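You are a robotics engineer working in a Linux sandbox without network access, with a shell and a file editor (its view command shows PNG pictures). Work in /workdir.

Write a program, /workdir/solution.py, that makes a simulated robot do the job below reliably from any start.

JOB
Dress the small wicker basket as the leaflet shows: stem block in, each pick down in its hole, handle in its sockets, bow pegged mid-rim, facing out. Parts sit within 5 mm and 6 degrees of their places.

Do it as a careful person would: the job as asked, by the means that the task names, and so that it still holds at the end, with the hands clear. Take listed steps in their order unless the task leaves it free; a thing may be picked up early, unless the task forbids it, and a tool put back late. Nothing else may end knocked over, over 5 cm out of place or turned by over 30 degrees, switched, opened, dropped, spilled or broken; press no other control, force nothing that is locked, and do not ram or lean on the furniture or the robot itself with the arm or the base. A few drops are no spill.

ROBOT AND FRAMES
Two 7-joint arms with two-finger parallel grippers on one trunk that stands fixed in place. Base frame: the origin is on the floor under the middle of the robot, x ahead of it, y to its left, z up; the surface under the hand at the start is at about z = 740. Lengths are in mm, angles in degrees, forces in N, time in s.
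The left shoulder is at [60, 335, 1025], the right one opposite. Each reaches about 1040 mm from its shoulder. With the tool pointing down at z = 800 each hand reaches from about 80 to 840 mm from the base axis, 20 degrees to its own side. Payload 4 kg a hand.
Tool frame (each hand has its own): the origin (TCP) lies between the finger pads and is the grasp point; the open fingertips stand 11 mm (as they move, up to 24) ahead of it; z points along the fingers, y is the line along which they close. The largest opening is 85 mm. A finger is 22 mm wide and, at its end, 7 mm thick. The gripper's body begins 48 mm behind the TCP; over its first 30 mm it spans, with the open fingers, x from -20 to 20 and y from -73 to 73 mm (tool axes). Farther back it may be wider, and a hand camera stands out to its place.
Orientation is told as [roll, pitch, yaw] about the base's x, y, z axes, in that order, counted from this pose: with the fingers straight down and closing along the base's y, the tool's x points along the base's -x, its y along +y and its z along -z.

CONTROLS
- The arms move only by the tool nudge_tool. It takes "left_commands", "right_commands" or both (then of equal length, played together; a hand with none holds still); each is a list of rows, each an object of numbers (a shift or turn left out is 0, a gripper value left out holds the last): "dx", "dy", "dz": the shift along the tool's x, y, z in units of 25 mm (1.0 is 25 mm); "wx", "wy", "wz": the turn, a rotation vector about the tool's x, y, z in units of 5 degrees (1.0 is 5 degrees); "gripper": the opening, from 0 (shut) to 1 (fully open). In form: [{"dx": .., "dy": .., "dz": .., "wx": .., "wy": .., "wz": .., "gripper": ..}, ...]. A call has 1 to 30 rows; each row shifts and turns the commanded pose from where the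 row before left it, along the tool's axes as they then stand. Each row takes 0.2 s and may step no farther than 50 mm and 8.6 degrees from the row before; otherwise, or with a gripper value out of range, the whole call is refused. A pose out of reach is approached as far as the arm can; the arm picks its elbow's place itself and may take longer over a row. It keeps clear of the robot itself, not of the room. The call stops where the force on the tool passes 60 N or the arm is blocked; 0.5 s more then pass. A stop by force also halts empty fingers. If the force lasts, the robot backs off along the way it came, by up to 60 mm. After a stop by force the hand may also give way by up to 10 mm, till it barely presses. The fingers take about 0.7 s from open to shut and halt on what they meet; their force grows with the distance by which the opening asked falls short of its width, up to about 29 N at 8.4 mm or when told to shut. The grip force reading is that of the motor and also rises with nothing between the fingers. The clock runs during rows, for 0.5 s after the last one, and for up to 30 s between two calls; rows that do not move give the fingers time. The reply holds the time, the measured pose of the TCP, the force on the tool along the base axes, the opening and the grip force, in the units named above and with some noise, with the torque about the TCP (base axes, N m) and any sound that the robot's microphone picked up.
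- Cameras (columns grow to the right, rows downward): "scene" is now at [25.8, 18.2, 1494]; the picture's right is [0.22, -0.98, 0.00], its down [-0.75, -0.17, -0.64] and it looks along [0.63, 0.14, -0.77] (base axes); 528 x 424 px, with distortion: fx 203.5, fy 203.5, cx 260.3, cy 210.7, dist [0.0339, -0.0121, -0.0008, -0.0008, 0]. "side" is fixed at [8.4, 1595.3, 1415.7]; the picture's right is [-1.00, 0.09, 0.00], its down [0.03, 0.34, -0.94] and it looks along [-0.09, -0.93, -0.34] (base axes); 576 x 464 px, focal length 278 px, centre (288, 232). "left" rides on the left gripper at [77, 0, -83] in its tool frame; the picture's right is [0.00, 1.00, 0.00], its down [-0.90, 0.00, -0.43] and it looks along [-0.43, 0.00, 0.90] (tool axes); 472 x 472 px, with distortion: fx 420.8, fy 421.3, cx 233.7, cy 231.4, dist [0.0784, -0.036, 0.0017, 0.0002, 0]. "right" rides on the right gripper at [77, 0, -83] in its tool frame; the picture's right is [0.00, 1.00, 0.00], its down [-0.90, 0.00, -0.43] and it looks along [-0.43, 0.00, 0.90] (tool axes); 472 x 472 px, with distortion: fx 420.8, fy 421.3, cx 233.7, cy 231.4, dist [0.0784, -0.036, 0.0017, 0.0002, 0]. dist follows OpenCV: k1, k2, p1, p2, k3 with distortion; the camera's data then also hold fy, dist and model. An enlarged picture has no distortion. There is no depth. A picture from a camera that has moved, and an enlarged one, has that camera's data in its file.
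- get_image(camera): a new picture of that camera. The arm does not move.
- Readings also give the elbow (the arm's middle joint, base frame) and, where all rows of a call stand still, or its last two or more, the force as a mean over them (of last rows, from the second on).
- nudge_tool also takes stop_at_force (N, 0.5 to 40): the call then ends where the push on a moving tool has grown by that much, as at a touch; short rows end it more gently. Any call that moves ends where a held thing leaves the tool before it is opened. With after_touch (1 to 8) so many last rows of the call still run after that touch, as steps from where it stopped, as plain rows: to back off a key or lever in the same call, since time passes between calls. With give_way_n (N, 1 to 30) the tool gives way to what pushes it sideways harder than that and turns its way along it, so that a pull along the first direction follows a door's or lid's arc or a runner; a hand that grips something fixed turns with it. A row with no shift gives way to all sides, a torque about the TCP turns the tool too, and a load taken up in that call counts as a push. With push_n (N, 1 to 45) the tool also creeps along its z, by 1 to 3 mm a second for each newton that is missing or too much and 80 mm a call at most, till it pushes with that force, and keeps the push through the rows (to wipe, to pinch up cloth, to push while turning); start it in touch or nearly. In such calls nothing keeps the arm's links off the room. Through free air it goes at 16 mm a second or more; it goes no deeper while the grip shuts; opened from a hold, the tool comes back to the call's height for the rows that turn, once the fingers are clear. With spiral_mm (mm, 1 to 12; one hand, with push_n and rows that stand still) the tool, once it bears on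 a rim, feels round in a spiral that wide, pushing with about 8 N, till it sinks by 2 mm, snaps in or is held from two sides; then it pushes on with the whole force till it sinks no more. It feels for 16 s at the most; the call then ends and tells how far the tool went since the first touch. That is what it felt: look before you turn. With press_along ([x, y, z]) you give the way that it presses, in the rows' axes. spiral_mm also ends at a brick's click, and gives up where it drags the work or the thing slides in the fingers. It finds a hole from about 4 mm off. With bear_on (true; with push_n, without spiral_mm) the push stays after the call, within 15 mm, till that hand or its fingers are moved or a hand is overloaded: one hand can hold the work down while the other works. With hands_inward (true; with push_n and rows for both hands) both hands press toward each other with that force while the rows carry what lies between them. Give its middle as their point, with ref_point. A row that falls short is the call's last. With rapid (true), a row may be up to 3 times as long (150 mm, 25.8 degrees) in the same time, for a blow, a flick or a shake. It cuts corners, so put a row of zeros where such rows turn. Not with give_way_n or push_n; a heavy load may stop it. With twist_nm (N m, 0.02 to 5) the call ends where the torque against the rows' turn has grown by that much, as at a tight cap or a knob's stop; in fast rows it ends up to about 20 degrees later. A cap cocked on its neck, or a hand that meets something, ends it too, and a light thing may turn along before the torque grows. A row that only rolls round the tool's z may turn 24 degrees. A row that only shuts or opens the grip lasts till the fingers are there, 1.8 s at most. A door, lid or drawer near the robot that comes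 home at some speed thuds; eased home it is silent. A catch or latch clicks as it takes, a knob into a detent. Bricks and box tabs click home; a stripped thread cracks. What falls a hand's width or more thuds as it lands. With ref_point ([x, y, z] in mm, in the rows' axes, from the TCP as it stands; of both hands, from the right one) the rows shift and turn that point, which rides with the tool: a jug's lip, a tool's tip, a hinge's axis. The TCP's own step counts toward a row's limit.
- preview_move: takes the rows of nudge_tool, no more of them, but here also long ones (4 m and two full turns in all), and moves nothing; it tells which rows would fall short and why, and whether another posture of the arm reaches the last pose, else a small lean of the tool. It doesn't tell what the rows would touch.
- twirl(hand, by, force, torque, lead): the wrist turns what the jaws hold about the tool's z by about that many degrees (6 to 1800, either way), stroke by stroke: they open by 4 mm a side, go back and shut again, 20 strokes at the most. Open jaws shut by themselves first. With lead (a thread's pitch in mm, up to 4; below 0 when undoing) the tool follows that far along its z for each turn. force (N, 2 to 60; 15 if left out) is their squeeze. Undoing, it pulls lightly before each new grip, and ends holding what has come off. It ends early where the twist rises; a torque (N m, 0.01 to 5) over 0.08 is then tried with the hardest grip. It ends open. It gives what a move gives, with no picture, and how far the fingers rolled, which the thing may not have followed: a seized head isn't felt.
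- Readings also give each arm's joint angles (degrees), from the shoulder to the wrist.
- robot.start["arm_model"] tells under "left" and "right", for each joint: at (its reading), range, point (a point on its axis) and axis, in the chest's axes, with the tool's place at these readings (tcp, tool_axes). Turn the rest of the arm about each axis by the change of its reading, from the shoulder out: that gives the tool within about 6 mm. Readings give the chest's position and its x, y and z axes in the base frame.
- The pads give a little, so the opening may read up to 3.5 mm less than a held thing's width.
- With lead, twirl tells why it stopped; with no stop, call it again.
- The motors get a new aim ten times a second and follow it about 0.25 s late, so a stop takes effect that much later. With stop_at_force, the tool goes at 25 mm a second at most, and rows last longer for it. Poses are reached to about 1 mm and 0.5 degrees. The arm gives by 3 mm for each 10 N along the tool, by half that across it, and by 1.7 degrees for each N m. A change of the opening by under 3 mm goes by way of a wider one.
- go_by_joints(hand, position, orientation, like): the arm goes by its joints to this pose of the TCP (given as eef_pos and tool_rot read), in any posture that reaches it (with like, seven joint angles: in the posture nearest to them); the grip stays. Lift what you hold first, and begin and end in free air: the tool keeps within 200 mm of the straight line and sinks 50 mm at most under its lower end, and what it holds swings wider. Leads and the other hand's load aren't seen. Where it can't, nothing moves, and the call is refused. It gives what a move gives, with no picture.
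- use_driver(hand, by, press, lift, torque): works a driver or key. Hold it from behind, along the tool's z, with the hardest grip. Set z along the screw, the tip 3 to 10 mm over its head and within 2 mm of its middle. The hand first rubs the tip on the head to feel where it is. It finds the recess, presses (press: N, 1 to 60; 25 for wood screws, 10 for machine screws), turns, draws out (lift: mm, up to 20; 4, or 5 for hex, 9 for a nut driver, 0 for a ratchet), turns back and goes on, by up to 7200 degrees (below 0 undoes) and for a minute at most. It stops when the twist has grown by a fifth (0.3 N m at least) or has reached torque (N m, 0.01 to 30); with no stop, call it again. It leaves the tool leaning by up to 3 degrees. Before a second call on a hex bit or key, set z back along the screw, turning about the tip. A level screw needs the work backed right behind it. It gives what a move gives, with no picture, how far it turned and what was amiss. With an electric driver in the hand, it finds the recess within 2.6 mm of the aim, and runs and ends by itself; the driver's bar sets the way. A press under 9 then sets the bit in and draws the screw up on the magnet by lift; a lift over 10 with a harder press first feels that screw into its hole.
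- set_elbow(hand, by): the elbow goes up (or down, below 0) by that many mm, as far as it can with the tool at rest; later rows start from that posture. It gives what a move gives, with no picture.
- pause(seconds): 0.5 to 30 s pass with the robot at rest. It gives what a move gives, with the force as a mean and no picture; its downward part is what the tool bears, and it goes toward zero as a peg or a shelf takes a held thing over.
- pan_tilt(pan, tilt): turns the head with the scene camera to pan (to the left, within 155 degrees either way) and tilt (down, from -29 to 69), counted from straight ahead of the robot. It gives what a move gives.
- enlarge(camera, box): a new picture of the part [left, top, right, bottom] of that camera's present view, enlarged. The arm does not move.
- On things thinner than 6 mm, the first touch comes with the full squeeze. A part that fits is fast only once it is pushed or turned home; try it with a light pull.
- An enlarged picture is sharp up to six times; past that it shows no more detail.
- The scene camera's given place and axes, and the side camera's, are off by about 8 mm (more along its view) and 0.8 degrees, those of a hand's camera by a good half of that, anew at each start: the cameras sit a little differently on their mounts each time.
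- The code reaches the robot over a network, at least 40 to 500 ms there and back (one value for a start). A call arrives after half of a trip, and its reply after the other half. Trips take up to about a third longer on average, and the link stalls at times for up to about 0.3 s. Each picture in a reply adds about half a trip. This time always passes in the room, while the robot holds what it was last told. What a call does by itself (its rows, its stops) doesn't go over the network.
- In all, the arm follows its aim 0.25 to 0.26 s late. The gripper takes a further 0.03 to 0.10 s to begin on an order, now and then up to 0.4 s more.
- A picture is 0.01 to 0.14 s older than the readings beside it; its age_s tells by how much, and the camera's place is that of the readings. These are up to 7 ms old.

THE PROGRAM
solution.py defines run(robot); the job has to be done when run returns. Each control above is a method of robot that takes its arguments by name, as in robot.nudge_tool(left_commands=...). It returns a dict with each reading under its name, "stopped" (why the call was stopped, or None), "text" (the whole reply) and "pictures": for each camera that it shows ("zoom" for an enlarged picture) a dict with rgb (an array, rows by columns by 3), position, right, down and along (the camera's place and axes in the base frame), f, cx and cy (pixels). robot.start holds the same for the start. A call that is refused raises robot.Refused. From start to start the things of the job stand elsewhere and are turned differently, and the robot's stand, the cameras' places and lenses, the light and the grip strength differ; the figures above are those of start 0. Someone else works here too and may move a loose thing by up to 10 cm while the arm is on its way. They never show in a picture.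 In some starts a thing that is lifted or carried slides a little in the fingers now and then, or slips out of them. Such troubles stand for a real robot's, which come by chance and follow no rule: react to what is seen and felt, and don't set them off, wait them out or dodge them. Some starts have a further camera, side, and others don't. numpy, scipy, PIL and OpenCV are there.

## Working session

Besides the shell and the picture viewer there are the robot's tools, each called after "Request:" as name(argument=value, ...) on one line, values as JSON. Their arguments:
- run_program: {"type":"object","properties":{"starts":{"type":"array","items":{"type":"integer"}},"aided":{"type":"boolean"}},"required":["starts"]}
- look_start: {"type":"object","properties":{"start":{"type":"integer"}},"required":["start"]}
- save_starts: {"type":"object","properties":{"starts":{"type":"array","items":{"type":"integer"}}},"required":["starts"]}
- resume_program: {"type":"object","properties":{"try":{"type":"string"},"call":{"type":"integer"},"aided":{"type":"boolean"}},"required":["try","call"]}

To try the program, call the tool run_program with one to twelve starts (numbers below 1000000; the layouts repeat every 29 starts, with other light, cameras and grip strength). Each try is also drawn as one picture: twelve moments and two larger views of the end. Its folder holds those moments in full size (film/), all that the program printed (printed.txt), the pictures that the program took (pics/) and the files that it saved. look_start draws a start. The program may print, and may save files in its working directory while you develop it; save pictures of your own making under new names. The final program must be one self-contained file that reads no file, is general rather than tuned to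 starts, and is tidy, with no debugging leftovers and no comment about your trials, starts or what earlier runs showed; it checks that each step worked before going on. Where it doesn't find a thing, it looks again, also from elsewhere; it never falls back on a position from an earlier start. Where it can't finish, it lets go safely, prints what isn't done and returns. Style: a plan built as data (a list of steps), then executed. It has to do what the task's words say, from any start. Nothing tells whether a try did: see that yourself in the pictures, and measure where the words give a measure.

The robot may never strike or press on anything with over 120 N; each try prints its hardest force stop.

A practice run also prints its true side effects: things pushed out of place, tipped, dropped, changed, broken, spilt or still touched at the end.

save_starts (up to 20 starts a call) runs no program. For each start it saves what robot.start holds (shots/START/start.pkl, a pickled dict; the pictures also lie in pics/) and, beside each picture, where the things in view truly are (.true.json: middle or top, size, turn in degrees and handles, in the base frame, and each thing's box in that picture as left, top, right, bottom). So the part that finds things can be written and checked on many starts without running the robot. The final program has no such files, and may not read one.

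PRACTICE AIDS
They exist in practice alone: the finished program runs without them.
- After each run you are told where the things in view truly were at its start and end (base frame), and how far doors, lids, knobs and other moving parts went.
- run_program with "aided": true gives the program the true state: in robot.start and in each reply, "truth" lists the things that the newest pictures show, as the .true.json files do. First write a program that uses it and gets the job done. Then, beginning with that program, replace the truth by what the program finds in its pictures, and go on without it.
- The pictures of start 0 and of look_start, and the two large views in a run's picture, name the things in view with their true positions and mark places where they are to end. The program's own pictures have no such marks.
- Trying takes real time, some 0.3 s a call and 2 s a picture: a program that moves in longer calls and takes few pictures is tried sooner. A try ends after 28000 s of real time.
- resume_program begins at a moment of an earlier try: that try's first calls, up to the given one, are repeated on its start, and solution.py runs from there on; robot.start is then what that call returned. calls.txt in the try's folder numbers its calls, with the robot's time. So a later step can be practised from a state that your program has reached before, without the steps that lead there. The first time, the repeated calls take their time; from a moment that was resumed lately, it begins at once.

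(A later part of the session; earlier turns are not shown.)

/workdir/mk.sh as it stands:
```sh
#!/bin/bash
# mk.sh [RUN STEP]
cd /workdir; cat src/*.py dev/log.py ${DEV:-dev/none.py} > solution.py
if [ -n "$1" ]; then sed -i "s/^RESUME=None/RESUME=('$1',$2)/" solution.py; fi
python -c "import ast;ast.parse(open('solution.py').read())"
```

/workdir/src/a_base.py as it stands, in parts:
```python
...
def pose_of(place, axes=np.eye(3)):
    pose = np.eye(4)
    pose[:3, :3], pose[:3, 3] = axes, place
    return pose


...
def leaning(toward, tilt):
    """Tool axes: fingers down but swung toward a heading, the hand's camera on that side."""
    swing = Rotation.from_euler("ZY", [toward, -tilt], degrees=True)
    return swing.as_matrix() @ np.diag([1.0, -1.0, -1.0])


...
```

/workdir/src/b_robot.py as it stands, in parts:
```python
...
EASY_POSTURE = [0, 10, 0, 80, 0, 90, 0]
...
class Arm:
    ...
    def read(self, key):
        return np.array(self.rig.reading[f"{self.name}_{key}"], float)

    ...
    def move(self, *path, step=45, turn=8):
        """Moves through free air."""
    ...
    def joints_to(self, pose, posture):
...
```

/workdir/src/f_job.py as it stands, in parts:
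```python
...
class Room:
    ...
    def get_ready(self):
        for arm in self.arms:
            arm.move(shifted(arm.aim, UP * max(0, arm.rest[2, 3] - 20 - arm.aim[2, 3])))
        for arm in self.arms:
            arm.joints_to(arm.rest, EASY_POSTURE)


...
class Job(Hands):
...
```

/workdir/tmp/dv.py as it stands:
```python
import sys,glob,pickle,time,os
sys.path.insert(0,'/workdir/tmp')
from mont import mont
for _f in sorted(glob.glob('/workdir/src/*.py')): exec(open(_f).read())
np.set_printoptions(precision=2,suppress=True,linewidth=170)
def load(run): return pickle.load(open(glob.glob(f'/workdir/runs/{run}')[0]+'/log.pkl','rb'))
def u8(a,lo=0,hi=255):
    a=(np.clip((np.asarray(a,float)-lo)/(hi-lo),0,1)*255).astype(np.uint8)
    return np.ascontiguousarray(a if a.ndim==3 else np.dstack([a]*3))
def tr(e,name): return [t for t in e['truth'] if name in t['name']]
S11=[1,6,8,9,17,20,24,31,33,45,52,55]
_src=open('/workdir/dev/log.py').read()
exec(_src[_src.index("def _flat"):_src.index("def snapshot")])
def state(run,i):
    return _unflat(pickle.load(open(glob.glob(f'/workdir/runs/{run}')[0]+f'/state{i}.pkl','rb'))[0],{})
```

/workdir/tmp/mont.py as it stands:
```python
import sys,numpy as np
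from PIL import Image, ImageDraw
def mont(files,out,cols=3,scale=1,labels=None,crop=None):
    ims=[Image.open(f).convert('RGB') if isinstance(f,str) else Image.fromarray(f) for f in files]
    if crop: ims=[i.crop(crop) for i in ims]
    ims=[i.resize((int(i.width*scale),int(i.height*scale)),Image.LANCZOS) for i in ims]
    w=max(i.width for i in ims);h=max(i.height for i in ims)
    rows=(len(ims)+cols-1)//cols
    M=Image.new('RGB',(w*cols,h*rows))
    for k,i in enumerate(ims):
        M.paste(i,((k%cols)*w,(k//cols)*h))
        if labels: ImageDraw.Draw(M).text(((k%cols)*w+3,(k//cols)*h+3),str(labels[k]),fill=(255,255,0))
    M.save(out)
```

View /workdir/runs/026_start0/film.png

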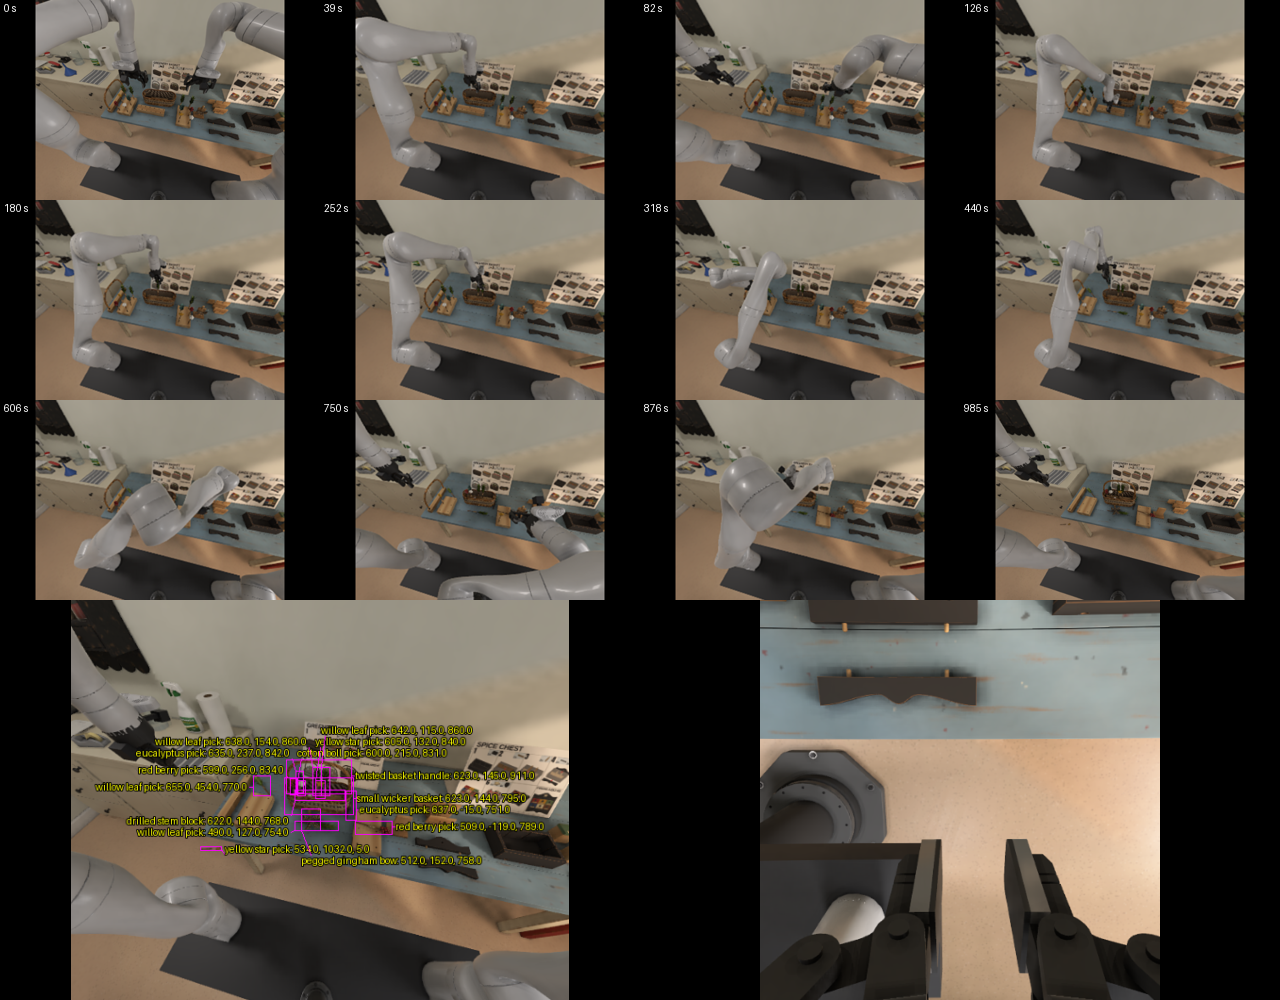

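```bash
cd /workdir && cat runs/026_start9/out.txt | grep -v skip | cut -c1-170; ls runs/026_start0; sed -n 215,235p runs/026_start0/calls.txt | cut -c1-200
```

```text
   0 == 0 getting ready call 0 pic 0
  14 == 1 finding the stem block call 4 pic 0
  42 calibrated left 6 [-1.9 -0.4  3.3  0.   0.5 -0.1] [400.1  34.5 738.8] 2.66 0.20
  73 calibrated right 6 [ 0.5 -0.7  1.4  0.  -0.5 -0.3] [400.3  33.3 739.1] 2.37 0.17
  77 == 2 finding the first rack call 51 pic 18
  83 rack [ 495.2 -203.8  740. ] -0.47 0.65
  83 heads ['cot', 'sta', 'ber', 'euc', 'wil', 'wil'] [1.  0.8 1.  1.  1.  1. ]
  83 == 3 finding the second rack call 54 pic 19
  88 rack [ 654.6 -518.4  740. ] -92.89 0.20
  91 rack [ 652.5 -515.7  740. ] -90.56 0.20
  98 rack [494.7 321.4 740. ] -0.16 0.66
  98 heads ['cot', 'ber', 'euc', 'sta', 'wil', 'wil'] [1.  1.  1.  0.7 1.  1. ]
  98 == 4 finding the handle call 64 pic 22
 103 holder [571.7 454.5 740. ] -0.22 0.66
 103 == 5 finding the bow call 68 pic 23
 109 stand [ 545.8 -336.4  740. ] -0.06 0.96
 109 == 6 finding the basket call 72 pic 24
 120 basket [548.3  56.5 740. ] -3.50 0.99
 120 == 7 stem block in call 77 pic 25
 122 basket [548.6  56.7 740. ] -3.50 1.00
 125 block [400.1  34.4 740. ] 2.66 12
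 125 take block left az -90.00 tilt 0.00 at 42.00 drop 30 base basket
 137 gripped False 55.80 [ 0.  -0.4 -0.8]
 143 held block [-0.5  1.  -1.7] [0.6 0.2 0. ]
 143 hover 0.34 [0.7 4.3 0. ]
 148 basket [548.4  56.5 740. ] -3.47 0.43
 169 basket [548.3  56.8 740. ] -3.52 1.00
 171 block [548.   57.3 746. ] -4.02 12
 171 seated [[ 1.1 -0.5  0. ] [-0.5 -0.4  0. ]]
 175 == 8 willow pick in hole 3 call 113 pic 33
 182 basket [548.   57.1 740. ] -3.54 0.72
 182 hole 2 12 [ 0.  -0.6  0. ]
 182 take willow left az 260.00 tilt 10.00 at 180.00 drop 0 base block
 193 gripped False 37.20 [ 0.2 -0.3 -0.4]
 205 in [ 0.6 -0.6  1.1]
 208 probe [16.7 -9.2]
 211 == 9 willow pick in hole 4 call 133 pic 34
 221 basket [549.   55.2 740. ] -3.83 0.73
 221 hole 3 10 [-0.3  2.4  0. ]
 221 take willow right az 60.00 tilt 15.00 at 180.00 drop 0 base block
 231 gripped False 40.40 [ 0.3  0.  -0.7]
 245 in [-0.8 -0.5  0.8]
 248 probe [  5.  -17.3]
 252 == 10 willow pick in hole 2 call 155 pic 35
 264 basket [548.1  57.6 740. ] -3.51 0.74
 264 hole 1 7 [ 0.2 -3.   0. ]
 264 take willow left az 260.00 tilt 10.00 at 180.00 drop 0 base block
 275 gripped False 37.30 [0.3 0.1 1.4]
 277 DROP 1 33
 281 TROUBLE dropped on purpose
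 313 FALLEN willow from [568.9 358.8 831.8] [([510.0, 234.0, 776.0], 103, [729.0, 823.0])] pics 36
 341 == 11 letting go call 206 pic 48
 341 == 12 willow pick in hole 5 call 206 pic 48
 355 basket [549.1  55.3 740. ] -3.80 0.71
 355 hole 4 9 [0.8 1.6 0. ]
 355 take willow right az 60.00 tilt 10.00 at 180.00 drop 0 base block
 365 gripped False 40.40 [-0.7 -0.9  0.2]
 379 in [0.2 0.6 0.7]
 381 probe [ 12.8 -17.1]
 385 == 13 eucalyptus pick in hole 1 call 229 pic 49
 399 basket [548.1  57.7 740. ] -3.40 0.64
 399 hole 0 6 [-0.7 -2.   0. ]
 399 take eucalyptus left az 260.00 tilt 10.00 at 149.00 drop 0 base block
 409 gripped False 30.20 [-0.4  0.1  0.7]
 421 in [-0.3 -0.2  1.1]
 426 probe [ 15.9 -17.5]
 429 == 14 eucalyptus pick in hole 6 call 252 pic 50
 442 basket [549.3  55.7 740. ] -3.78 0.63
 442 hole 5 4 [2.1 2.8 0. ]
 442 take eucalyptus right az 60.00 tilt 10.00 at 149.00 drop 0 base block
 452 gripped False 32.00 [0.2 0.2 0.8]
 454 DROP 21 24
 458 SOUND heard thud
 459 TROUBLE dropped on purpose
 494 FALLEN eucalyptus from [560.6 -58.3 837.6] [([535.0, -203.0, 790.0], 82, [755.0, 826.0])] pics 51
 524 == 15 letting go call 307 pic 64
 524 == 16 cotton pick in hole 8 call 307 pic 64
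 537 basket [548.2  57.7 740. ] -3.43 0.78
 537 hole 7 7 [-2.5 -1.7  0. ]
 537 take cotton left az 0.00 tilt 10.00 at 132.00 drop 0 base block
 546 gripped False 16.80 [-0.4  1.3  2.7]
 560 in [ 0.  -0.3  0.6]
 562 probe [  9.6 -13.6]
 566 == 17 cotton pick in hole 11 call 332 pic 65
 575 basket [549.3  54.7 740. ] -3.77 0.80
 575 hole 10 4 [1.5 1.6 0. ]
 575 take cotton right az 0.00 tilt 10.00 at 132.00 drop 0 base block
 585 gripped False 15.50 [0.7 0.5 2. ]
 587 DROP 20 36
 591 SOUND heard thud
 592 TROUBLE dropped on purpose
 623 FALLEN cotton from [488.8 -87.  867.7] [([444.0, -67.0, 751.0], 85, [728.0, 774.0])] pics 66
 654 == 18 letting go call 384 pic 79
 654 == 19 berry pick in hole 7 call 384 pic 79
 665 basket [548.   57.3 740. ] -3.46 0.68
 665 hole 6 6 [-1.7 -1.8  0. ]
 665 take berry left az -60.00 tilt 10.00 at 138.00 drop 0 base block
 675 gripped False 27.40 [ 0.5 -0.2  0.9]
 687 in [-0.   0.1  1.4]
 690 probe [ 11.6 -14. ]
 694 == 20 berry pick in hole 12 call 407 pic 80
 702 basket [549.8  55.1 740. ] -3.84 0.70
 702 hole 11 5 [2.4 1.3 0. ]
 702 take berry right az 0.00 tilt 10.00 at 138.00 drop 0 base block
 712 gripped False 29.70 [-0.2  0.9  2.2]
 713 DROP 19 32
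 717 SOUND heard thud
 719 TROUBLE dropped on purpose
 748 FALLEN berry from [517.6 -98.2 867.4] [([490.0, -128.0, 750.0], 84, [724.0, 776.0])] pics 81
 770 == 21 letting go call 457 pic 92
 770 == 22 star pick in hole 10 call 457 pic 92
 786 basket [548.2  56.2 740. ] -3.45 0.81
 786 hole 9 5 [-0.9  0.3  0. ]
 786 take star left az 0.00 tilt 10.00 at 151.00 drop 0 base block
 795 gripped False 38.10 [-0.8 -0.5  0. ]
 807 in [ 0.1 -0.4  1.2]
 810 probe [ 27.1 -20. ]
 814 == 23 star pick in hole 9 call 480 pic 93
 819 basket [548.2  57.6 740. ] -3.51 0.80
 819 hole 8 3 [-0.7 -2.8  0. ]
 819 take star left az 0.00 tilt 10.00 at 151.00 drop 15 base block
 829 gripped False 38.00 [0.5 0.1 0.5]
 831 DROP 23 46
 836 SOUND heard thud
 837 TROUBLE dropped on purpose
 867 FALLEN star from [515.1 211.4 938.1] [([533.0, 258.0, 785.0], 91, [779.0, 791.0])] pics 94
 892 == 24 letting go call 530 pic 104
 892 == 25 all picks down in their holes call 530 pic 104
 898 basket [548.1  56.8 740. ] -3.47 0.99
 898 eucalyptus 0.95
 898 willow 1.00
 898 willow 0.94
 898 willow 0.94
 898 berry 0.99
 898 cotton 1.00
 898 star 0.90
 898 == 26 handle in its sockets call 534 pic 105
 901 basket [548.1  56.9 740. ] -3.49 0.98
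 901 take handle left az 0.00 tilt 20.00 at 195.00 drop 0 base basket
 911 gripped False 13.60 [-0.9  0.1  0.1]
 929 in [-1.2  0.5 -5.6]
 932 probe [-1.4 -3.7]
 934 TROUBLE the handle missed its hole
 967 sightings 6
 967 hold [[-30.5 -11.4   2.3] [-30.2   1.3   5.1]] 7.59
 999 sightings 5
 999 hold [[ 4.9  9.8 -5.4] [ 5.3 -2.9  2.1]] 0.18
1013 in [ 0.2  0.2 -1.1]
1016 probe [ 21.3 -21.1]
1025 touch -2.40
1027 == 27 bow pegged mid-rim call 614 pic 118
1036 basket [548.8  55.4 740. ] -3.80 0.91
1036 take bow right az -40.00 tilt 30.00 at 24.00 drop 0 base basket
1047 gripped False 16.90 [ 0.4  0.1 -0.3]
1061 bow in 0 0 True [ 1.  -0.1 -0.7]
1072 knob False 16.60
1079 == 28 clearing the hands call 643 pic 120
1084 END [('berr', 84), ('boll', 2), ('star', 91), ('boll', 85), ('berr', 2), ('euca', 2), ('leaf', 2), ('leaf', 99), ('leaf', 2), ('leaf', 2), ('euca', 120), ('ging', 6)
calls.txt
fall1.pkl
fall2.pkl
fall3.pkl
fall4.pkl
fall5.pkl
film
film.png
log.pkl
out.txt
pics
printed.txt
solution.py
state0.pkl
state1.pkl
state10.pkl
state11.pkl
state12.pkl
state13.pkl
state14.pkl
state15.pkl
state16.pkl
state17.pkl
state18.pkl
state19.pkl
state2.pkl
state20.pkl
state21.pkl
state22.pkl
state23.pkl
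state24.pkl
state25.pkl
state26.pkl
state27.pkl
state28.pkl
state29.pkl
state3.pkl
state30.pkl
state4.pkl
state5.pkl
state6.pkl
state7.pkl
state8.pkl
state9.pkl
215 340.2 s nudge_tool
216 341.9 s set_elbow
217 342.8 s nudge_tool
218 343.0 s get_image
219 344.5 s nudge_tool
220 348.2 s nudge_tool
221 351.3 s nudge_tool
222 352.2 s go_by_joints
223 353.9 s nudge_tool
224 355.9 s nudge_tool
225 363.1 s nudge_tool
226 364.6 s nudge_tool
227 365.9 s nudge_tool
228 367.3 s nudge_tool
229 368.4 s nudge_tool
230 369.5 s nudge_tool
231 370.6 s nudge_tool
232 373.7 s nudge_tool
233 376.8 s nudge_tool
234 377.9 s nudge_tool
235 378.9 s nudge_tool
```

```bash
cd /workdir && cat > tmp/j.py <<'E'
exec(open('/workdir/tmp/dv.py').read())
for run in sys.argv[1:]:
  for i in range(0,31):
    try: j=state(run,i)
    except Exception as e: break
    r=j.rig.reading
    print(i,int(r['time_s']),np.round(r['left_joint angles']).astype(int),np.round(r['left_elbow']).astype(int),np.round(r['left_eef_pos']).astype(int),'|',np.round(r['right_joint angles']).astype(int),np.round(r['right_elbow']).astype(int))
j=state(sys.argv[1],0)
print(j.rig.reading['arm_model']['left'])
E
python tmp/j.py 026_start0
```

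```text
0 0 [  1   6 -17  83   2  92 162] [ 103  338 1447] [ 398  231 1143] | [ 16  20 -23  69   8  92 143] [ 200 -295 1422]
1 15 [-17  -5  18  93  -4  84  35] [  26  328 1446] [ 340  500 1150] | [-19  -5  16  93  -4  84  35] [  25 -326 1447]
2 75 [-15  -5  20  93  -4  84  35] [  23  328 1446] [ 340  501 1149] | [-26  -5  10  93  -5  83  36] [  26 -318 1447]
3 82 [-15  -5  20  93  -4  84  35] [  23  328 1446] [ 340  501 1149] | [  5  10 -42  95  28  62 -55] [ 127 -328 1441]
4 89 [ -8  -3  11 106  -9  53  22] [  40  332 1442] [ 464  422 1092] | [-29  -4   7  93  -6  83  36] [  32 -319 1445]
5 92 [-19  12  19  86 -21  64  43] [ 142  365 1436] [ 523  551 1118] | [-29  -4   7  93  -6  83  36] [  32 -319 1445]
6 100 [-17  -5  18  93  -4  84  35] [  23  326 1443] [ 339  500 1150] | [ 12  10 -12 108  23  44 -50] [ 130 -321 1440]
7 108 [ 18  19  -9  83  17  56 -34] [ 192  291 1420] [ 594  144 1076] | [-16  -6  19  94  -4  83  35] [  17 -325 1446]
8 159 [-7 -6 26 94 -3 83 34] [  20  332 1443] [ 342  498 1147] | [-16  -6  19  94  -4  83  35] [  20 -326 1442]
9 190 [  4  37 -21  64  10  71  15] [ 312  319 1361] [ 638  157 1008] | [-16  -6  19  94  -4  83  35] [  19 -324 1446]
10 254 [ -4  36 -24  72  -7  59  67] [ 303  353 1368] [ 639  119 1007] | [-16  -6  19  94  -4  83  35] [  17 -325 1444]
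11 337 [-175  -26 -148   92  -30   44   34] [ 242  296 1400] [626 451 992] | [-16  -6  19  94  -4  83  35] [  21 -324 1441]
12 337 [-175  -26 -148   92  -30   44   34] [ 242  296 1400] [626 451 992] | [-16  -6  19  94  -4  83  35] [  21 -324 1441]
13 370 [-175  -44  -96   58  -65  118  120] [ 355  293 1324] [ 562  453 1130] | [-16  -6  19  94  -4  83  35] [  21 -324 1441]
14 380 [-114  -41  -91  102  -60   83  104] [ 168   70 1338] [478 138 991] | [-16  -6  19  94  -4  83  35] [  22 -325 1444]
15 451 [-160  -46 -135   59  -40   90  105] [ 345  212 1316] [635 245 980] | [-16  -6  19  94  -4  83  35] [  20 -328 1442]
16 547 [-140    8 -112   91    3   84   28] [   7  358 1441] [ 341  498 1151] | [  63   38   52   86  146  -46 -171] [ 187 -101 1356]
17 547 [-140    8 -112   91    3   84   28] [   7  358 1441] [ 341  498 1151] | [  63   38   52   86  146  -46 -171] [ 187 -101 1356]
18 588 [-138  -39 -124   82  -35   66   14] [ 246  141 1348] [597 220 965] | [  82    9  132   93  165  -87 -129] [  87 -258 1441]
19 676 [-153  -17 -173   96    3   42  -12] [ 163  258 1429] [ 560  128 1020] | [  81    9  132   93  165  -87 -129] [  88 -262 1437]
20 676 [-153  -17 -173   96    3   42  -12] [ 163  258 1429] [ 560  128 1020] | [  81    9  132   93  165  -87 -129] [  88 -262 1437]
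21 706 [-146  -44 -113   79  -51   82   90] [ 298  151 1322] [597 262 970] | [  81    9  132   93  165  -87 -129] [  88 -262 1437]
22 790 [-131   13 -110   92    8   83   22] [ -10  384 1437] [ 340  496 1146] | [  91   17   76  111  158  -41 -173] [  70 -198 1426]
23 790 [-131   13 -110   92    8   83   22] [ -10  384 1437] [ 340  496 1146] | [  91   17   76  111  158  -41 -173] [  70 -198 1426]
24 831 [-137  -38 -136   73  -25   68   -4] [ 239  138 1354] [602 134 983] | [  96    7  144   93  168  -86 -132] [  70 -270 1441]
25 884 [-130   13 -109   91    8   84   22] [  -9  390 1436] [ 341  499 1151] | [  96    7  144   93  168  -86 -132] [  71 -273 1440]
26 884 [-130   13 -109   91    8   84   22] [  -9  390 1436] [ 341  499 1151] | [  96    7  144   93  168  -86 -132] [  71 -273 1440]
27 891 [-152  -19 -172   84    9   55  -28] [ 172  247 1424] [ 588  145 1073] | [  96    7  144   93  168  -86 -132] [  71 -273 1440]
28 935 [-152  -42 -132   41  -41  103   75] [ 306  184 1333] [ 623  141 1108] | [  96    7  144   93  168  -86 -132] [  71 -273 1440]
29 968 [-134   10 -108   91    5   83   26] [   1  372 1442] [ 342  500 1149] | [  74   70  125   61   92 -101 -176] [ 185   43 1169]
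30 977 [-134   11 -108   91    5   83   26] [  -1  371 1440] [ 341  501 1149] | [  94   83  115   86   94  -87 -176] [  41   88 1070]
{'at': [1.09, 5.86, -17.17, 82.85, 1.73, 91.55, 161.88], 'range': [[-175.0, 175.0], [-126.0, 126.0], [-175.0, 175.0], [2.0, 145.0], [-175.0, 175.0], [-117.0, 117.0], [-175.0, 175.0]], 'point': [[60.0, 330.0, -128.4], [60.1, 335.4, 0.0], [81.7, 341.3, 209.3], [101.2, 334.9, 418.8], [297.2, 264.0, 424.6], [397.8, 230.9, 427.5], [397.7, 230.7, 260.0]], 'axis': [[0.0, 0.0, -1.0], [0.0191, 0.9998, 0.0], [0.102, -0.0019, 0.9948], [0.3119, 0.9497, -0.0301], [0.95, -0.3111, 0.0271], [0.3112, 0.9503, 0.0], [0.0001, -0.0001, -1.0]], 'slides': [False, False, False, False, False, False, False], 'tcp': [397.8, 230.7, 118.0], 'tool_axes': [[-1.0, 0.0002, -0.0001], [0.0002, 1.0, -0.0001], [0.0001, -0.0001, -1.0]]}
```

```bash
cd /workdir && cat > tmp/f1.py <<'E'
exec(open('/workdir/tmp/dv.py').read())
def falls(run):
    L=load(run); d=glob.glob(f'/workdir/runs/{run}')[0]
    for f in sorted(glob.glob(d+'/fall*.pkl')):
        F=pickle.load(open(f,'rb')); F['log']=L[F['first']:F['end']]; F['run']=run; yield F
def sheet(ims,cols,path='/workdir/tmp/a.png',size=None):
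    h,w=size or ims[0].shape[:2]
    ims=[cv2.resize(i,(w,h),interpolation=cv2.INTER_AREA) for i in ims]
    while len(ims)%cols: ims.append(np.zeros_like(ims[0]))
    cv2.imwrite(path,np.vstack([np.hstack(ims[i:i+cols]) for i in range(0,len(ims),cols)])[...,::-1])
if __name__=='__main__':
    ims=[]
    for F in falls(sys.argv[1]):
        hs=[e for e in F['log'] if e['cam']!='scene']
        print(F['kind'],len(hs))
        for e in (hs[:5]+[hs[0]]*5)[:5]: ims.append(e['pic']['rgb'][...,:3])
    sheet(ims,5,size=(320,320))
E
python tmp/f1.py 026_start0
```

```text
willow 9
eucalyptus 10
cotton 9
berry 7
star 4
```

View /workdir/tmp/a.png

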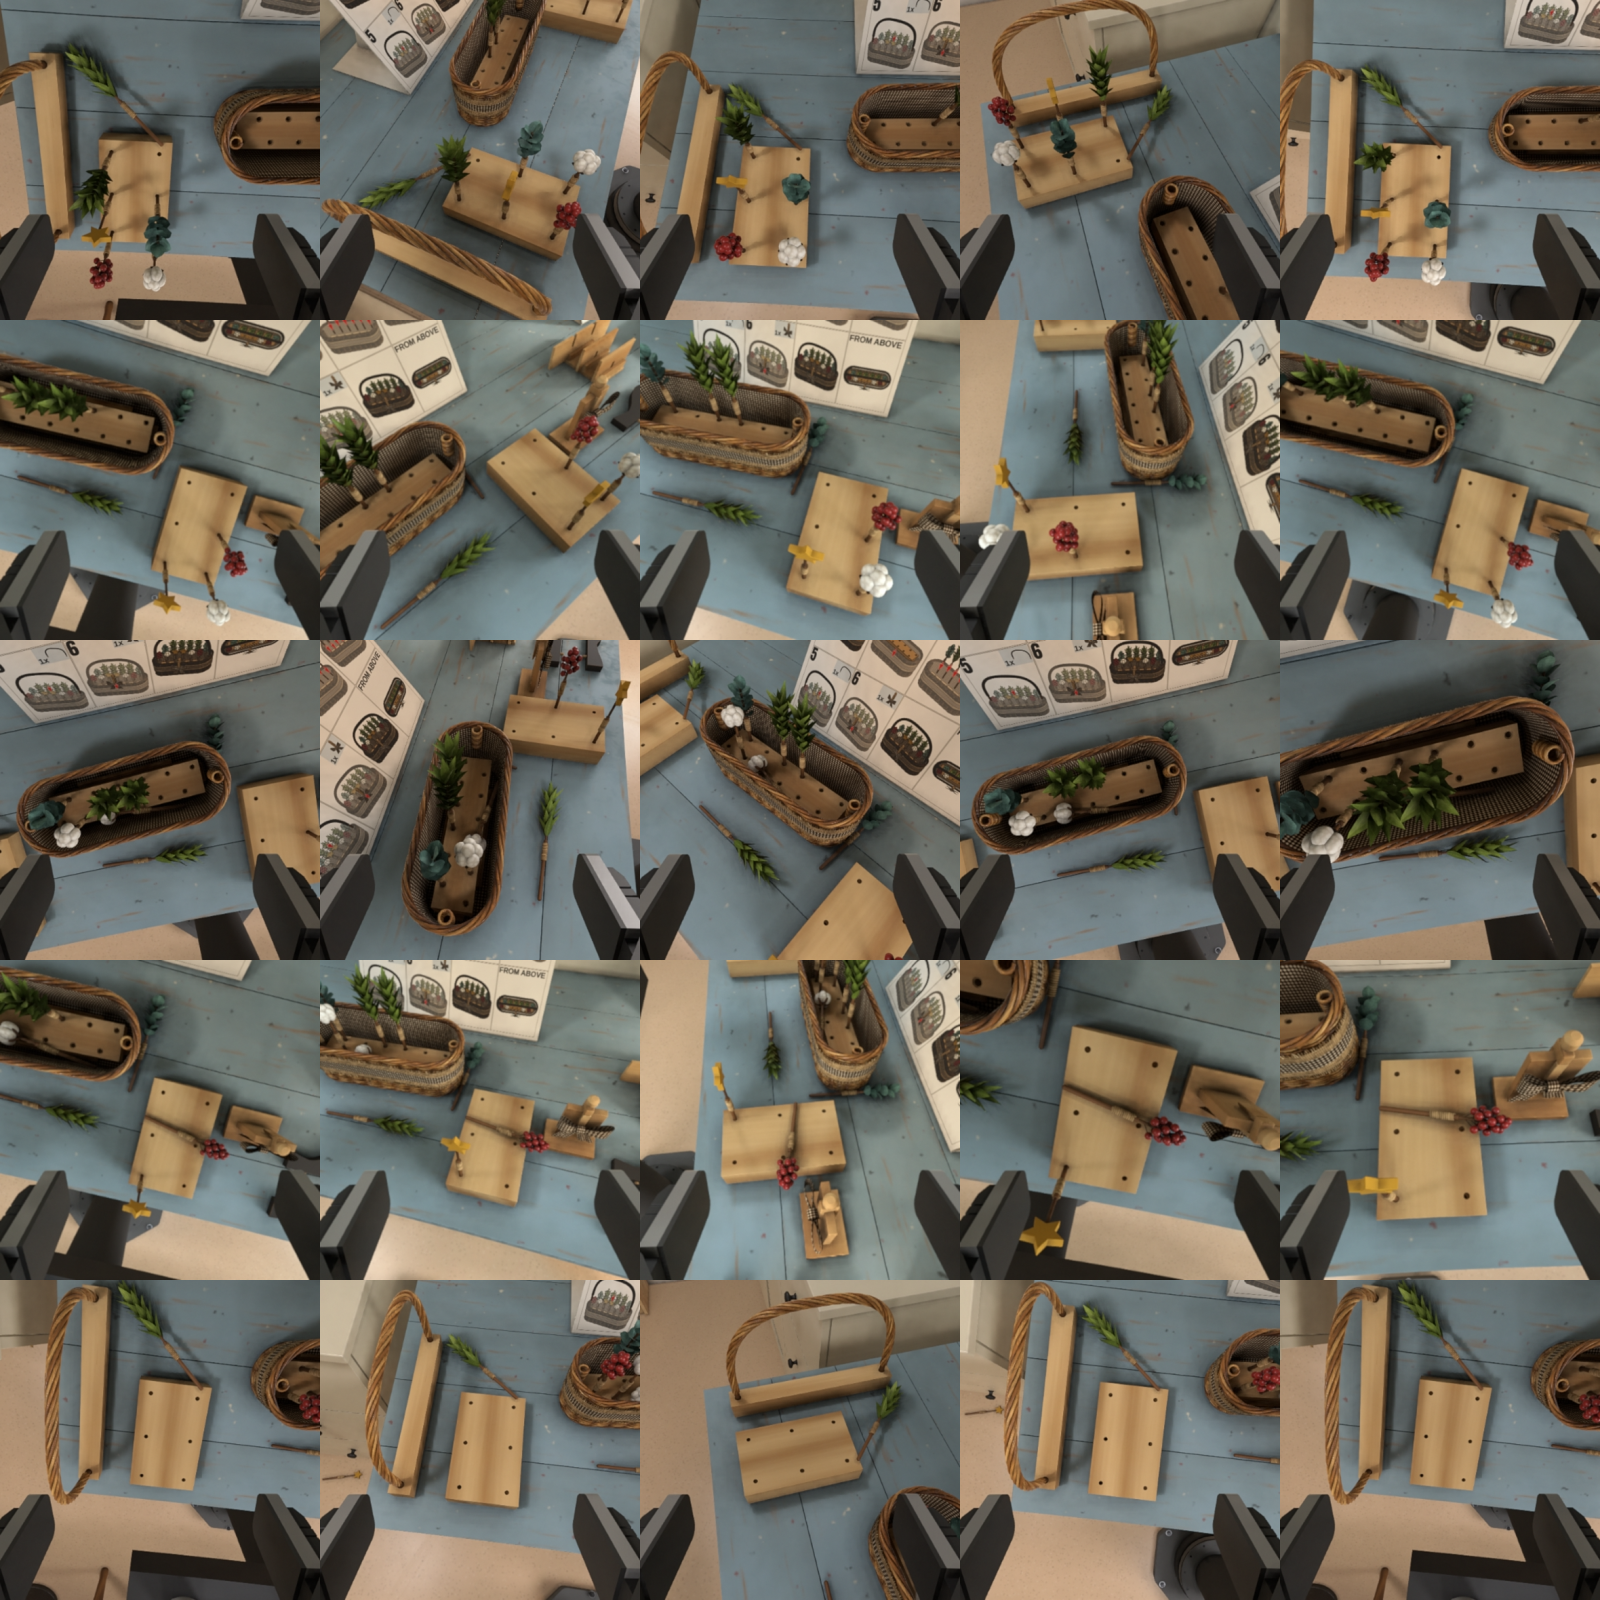

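```bash
cd /workdir && cat > dev/e16.py <<'E'

def run(robot):
    job=Job(robot); job.get_ready()
    L,R=job.arms
    def tryit(arm,pose,like,label):
        t=job.rig.reading['time_s']
        try: arm.joints_to(pose,like); r='ok'
        except Trouble as e: r=str(e)[:200]
        print(label,r,np.round(arm.read('joint angles')),round(job.rig.reading['time_s']-t,1))
    tryit(L,L.rest,[-140,8,-112,91,3,84,28],'flip shoulder')
    tryit(L,L.rest,EASY_POSTURE,'unflip shoulder')
    # flip the wrist by rows: through the straight wrist and back round it
    p=np.array([560,-400,1080.])
    for axes in (leaning(0,40),leaning(0,85),leaning(-40,75),leaning(-40,30),leaning(0,10)):
        try: R.move(pose_of(p,axes))
        except Trouble as e: print(e)
        print(np.round(R.read('joint angles')))
    try: R.move(R.rest)
    except Trouble as e: print(e)
    print(np.round(R.read('joint angles')))
    tryit(R,R.rest,[82,9,132,93,165,-87,-129],'flip wrist')
    tryit(R,R.rest,EASY_POSTURE,'unflip wrist')
    tryit(R,pose_of(p,leaning(0,60)),[0,10,0,80,170,-20,-170],'flip wrist near straight')
    try: R.move(R.rest)
    except Trouble as e: print(e)
    print(np.round(R.read('joint angles')))
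    tryit(R,R.rest,EASY_POSTURE,'unflip wrist')
    tryit(R,pose_of(p,leaning(0,60)),EASY_POSTURE,'unflip near straight')
    tryit(R,R.rest,EASY_POSTURE,'rest')
E
DEV=dev/e16.py ./mk.sh
```

```text
(no output)
```

Request:
run_program(starts=[0], aided=true)

```text
start 0: the program ran to its end; ended at 120 s after 19 calls; force stops 0; side effects: none; picture: runs/027_start0/film.png
truly, at the start (base frame, mm): small wicker basket middle [623.0, 144.0, 795.0], turned -87.0 degrees; drilled stem block middle [488.0, 193.0, 762.0], turned -90.0 degrees; red berry pick middle [495.0, -141.0, 827.0], turned -90.0 degrees; cotton boll pick middle [420.0, 383.0, 825.0], turned -90.0 degrees; yellow star pick middle [421.0, -64.0, 833.0], turned -90.0 degrees; yellow star pick middle [496.0, 460.0, 833.0], turned -90.0 degrees; cotton boll pick middle [420.0, -141.0, 825.0], turned -90.0 degrees; red berry pick middle [421.0, 459.0, 827.0], turned -90.0 degrees; eucalyptus pick middle [494.0, 383.0, 835.0], turned -90.0 degrees; willow leaf pick middle [569.0, -64.0, 853.0], turned -90.0 degrees; willow leaf pick middle [569.0, 460.0, 853.0], turned -90.0 degrees; willow leaf pick middle [569.0, -140.0, 853.0], turned -90.0 degrees; willow leaf pick middle [569.0, 385.0, 853.0], turned -90.0 degrees; eucalyptus pick middle [494.0, -65.0, 835.0], turned -90.0 degrees; twisted basket handle middle [555.0, 558.0, 849.0], turned 0.0 degrees; pegged gingham bow middle [539.0, -238.0, 826.0], turned -90.0 degrees
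truly, at the end (base frame, mm): small wicker basket middle [623.0, 144.0, 795.0], turned -87.0 degrees; drilled stem block middle [488.0, 193.0, 762.0], turned -90.0 degrees; red berry pick middle [495.0, -141.0, 827.0], turned -90.0 degrees; cotton boll pick middle [420.0, 383.0, 825.0], turned -90.0 degrees; yellow star pick middle [421.0, -64.0, 833.0], turned -90.0 degrees; yellow star pick middle [496.0, 460.0, 833.0], turned -90.0 degrees; cotton boll pick middle [420.0, -141.0, 825.0], turned -90.0 degrees; red berry pick middle [421.0, 459.0, 827.0], turned -90.0 degrees; eucalyptus pick middle [494.0, 383.0, 835.0], turned -90.0 degrees; willow leaf pick middle [569.0, -64.0, 853.0], turned -90.0 degrees; willow leaf pick middle [569.0, 460.0, 853.0], turned -90.0 degrees; willow leaf pick middle [569.0, -140.0, 853.0], turned -90.0 degrees; willow leaf pick middle [569.0, 385.0, 853.0], turned -90.0 degrees; eucalyptus pick middle [494.0, -65.0, 835.0], turned -90.0 degrees; twisted basket handle middle [555.0, 558.0, 849.0], turned 0.0 degrees; pegged gingham bow middle [539.0, -238.0, 826.0], turned -90.0 degrees
flip shoulder ok [-133.   12. -109.   91.    7.   84.   25.] 6.5
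unflip shoulder ok [-18.  -5.  18.  93.  -4.  84.  35.] 6.6
[ -9.   3.   5. 111. -19.  28.  28.]
[ -32.   13.  -14.  145. -159.   56.  175.]
[  -1.   10.   11.  145. -174.   51.  176.]
[ -69.   19.  -77.  102. -144.  -43.  151.]
[ -50.   59. -111.   77. -114. -102.  175.]
the right hand did not arrive: it fell short
[ -54.   66. -129.   79. -107. -118.  176.]
flip wrist ok [  75.   11.  129.   94.  163.  -88. -126.] 19.0
unflip wrist ok [-14.  -5.  21.  93.  -4.  84.  35.] 14.7
flip wrist near straight ok [  82.  -22.   82.  132.  136.   15. -118.] 11.3
[ -20.   -5.   16.   93.  175.  -84. -144.]
unflip wrist ok [-15.  -5.  20.  93.  -4.  84.  34.] 15.2
unflip near straight ok [ 77. -14.  85. 133.  -3. -11.  18.] 5.6
rest ok [-12.  -5.  23.  93.  -4.  84.  35.] 5.6
```

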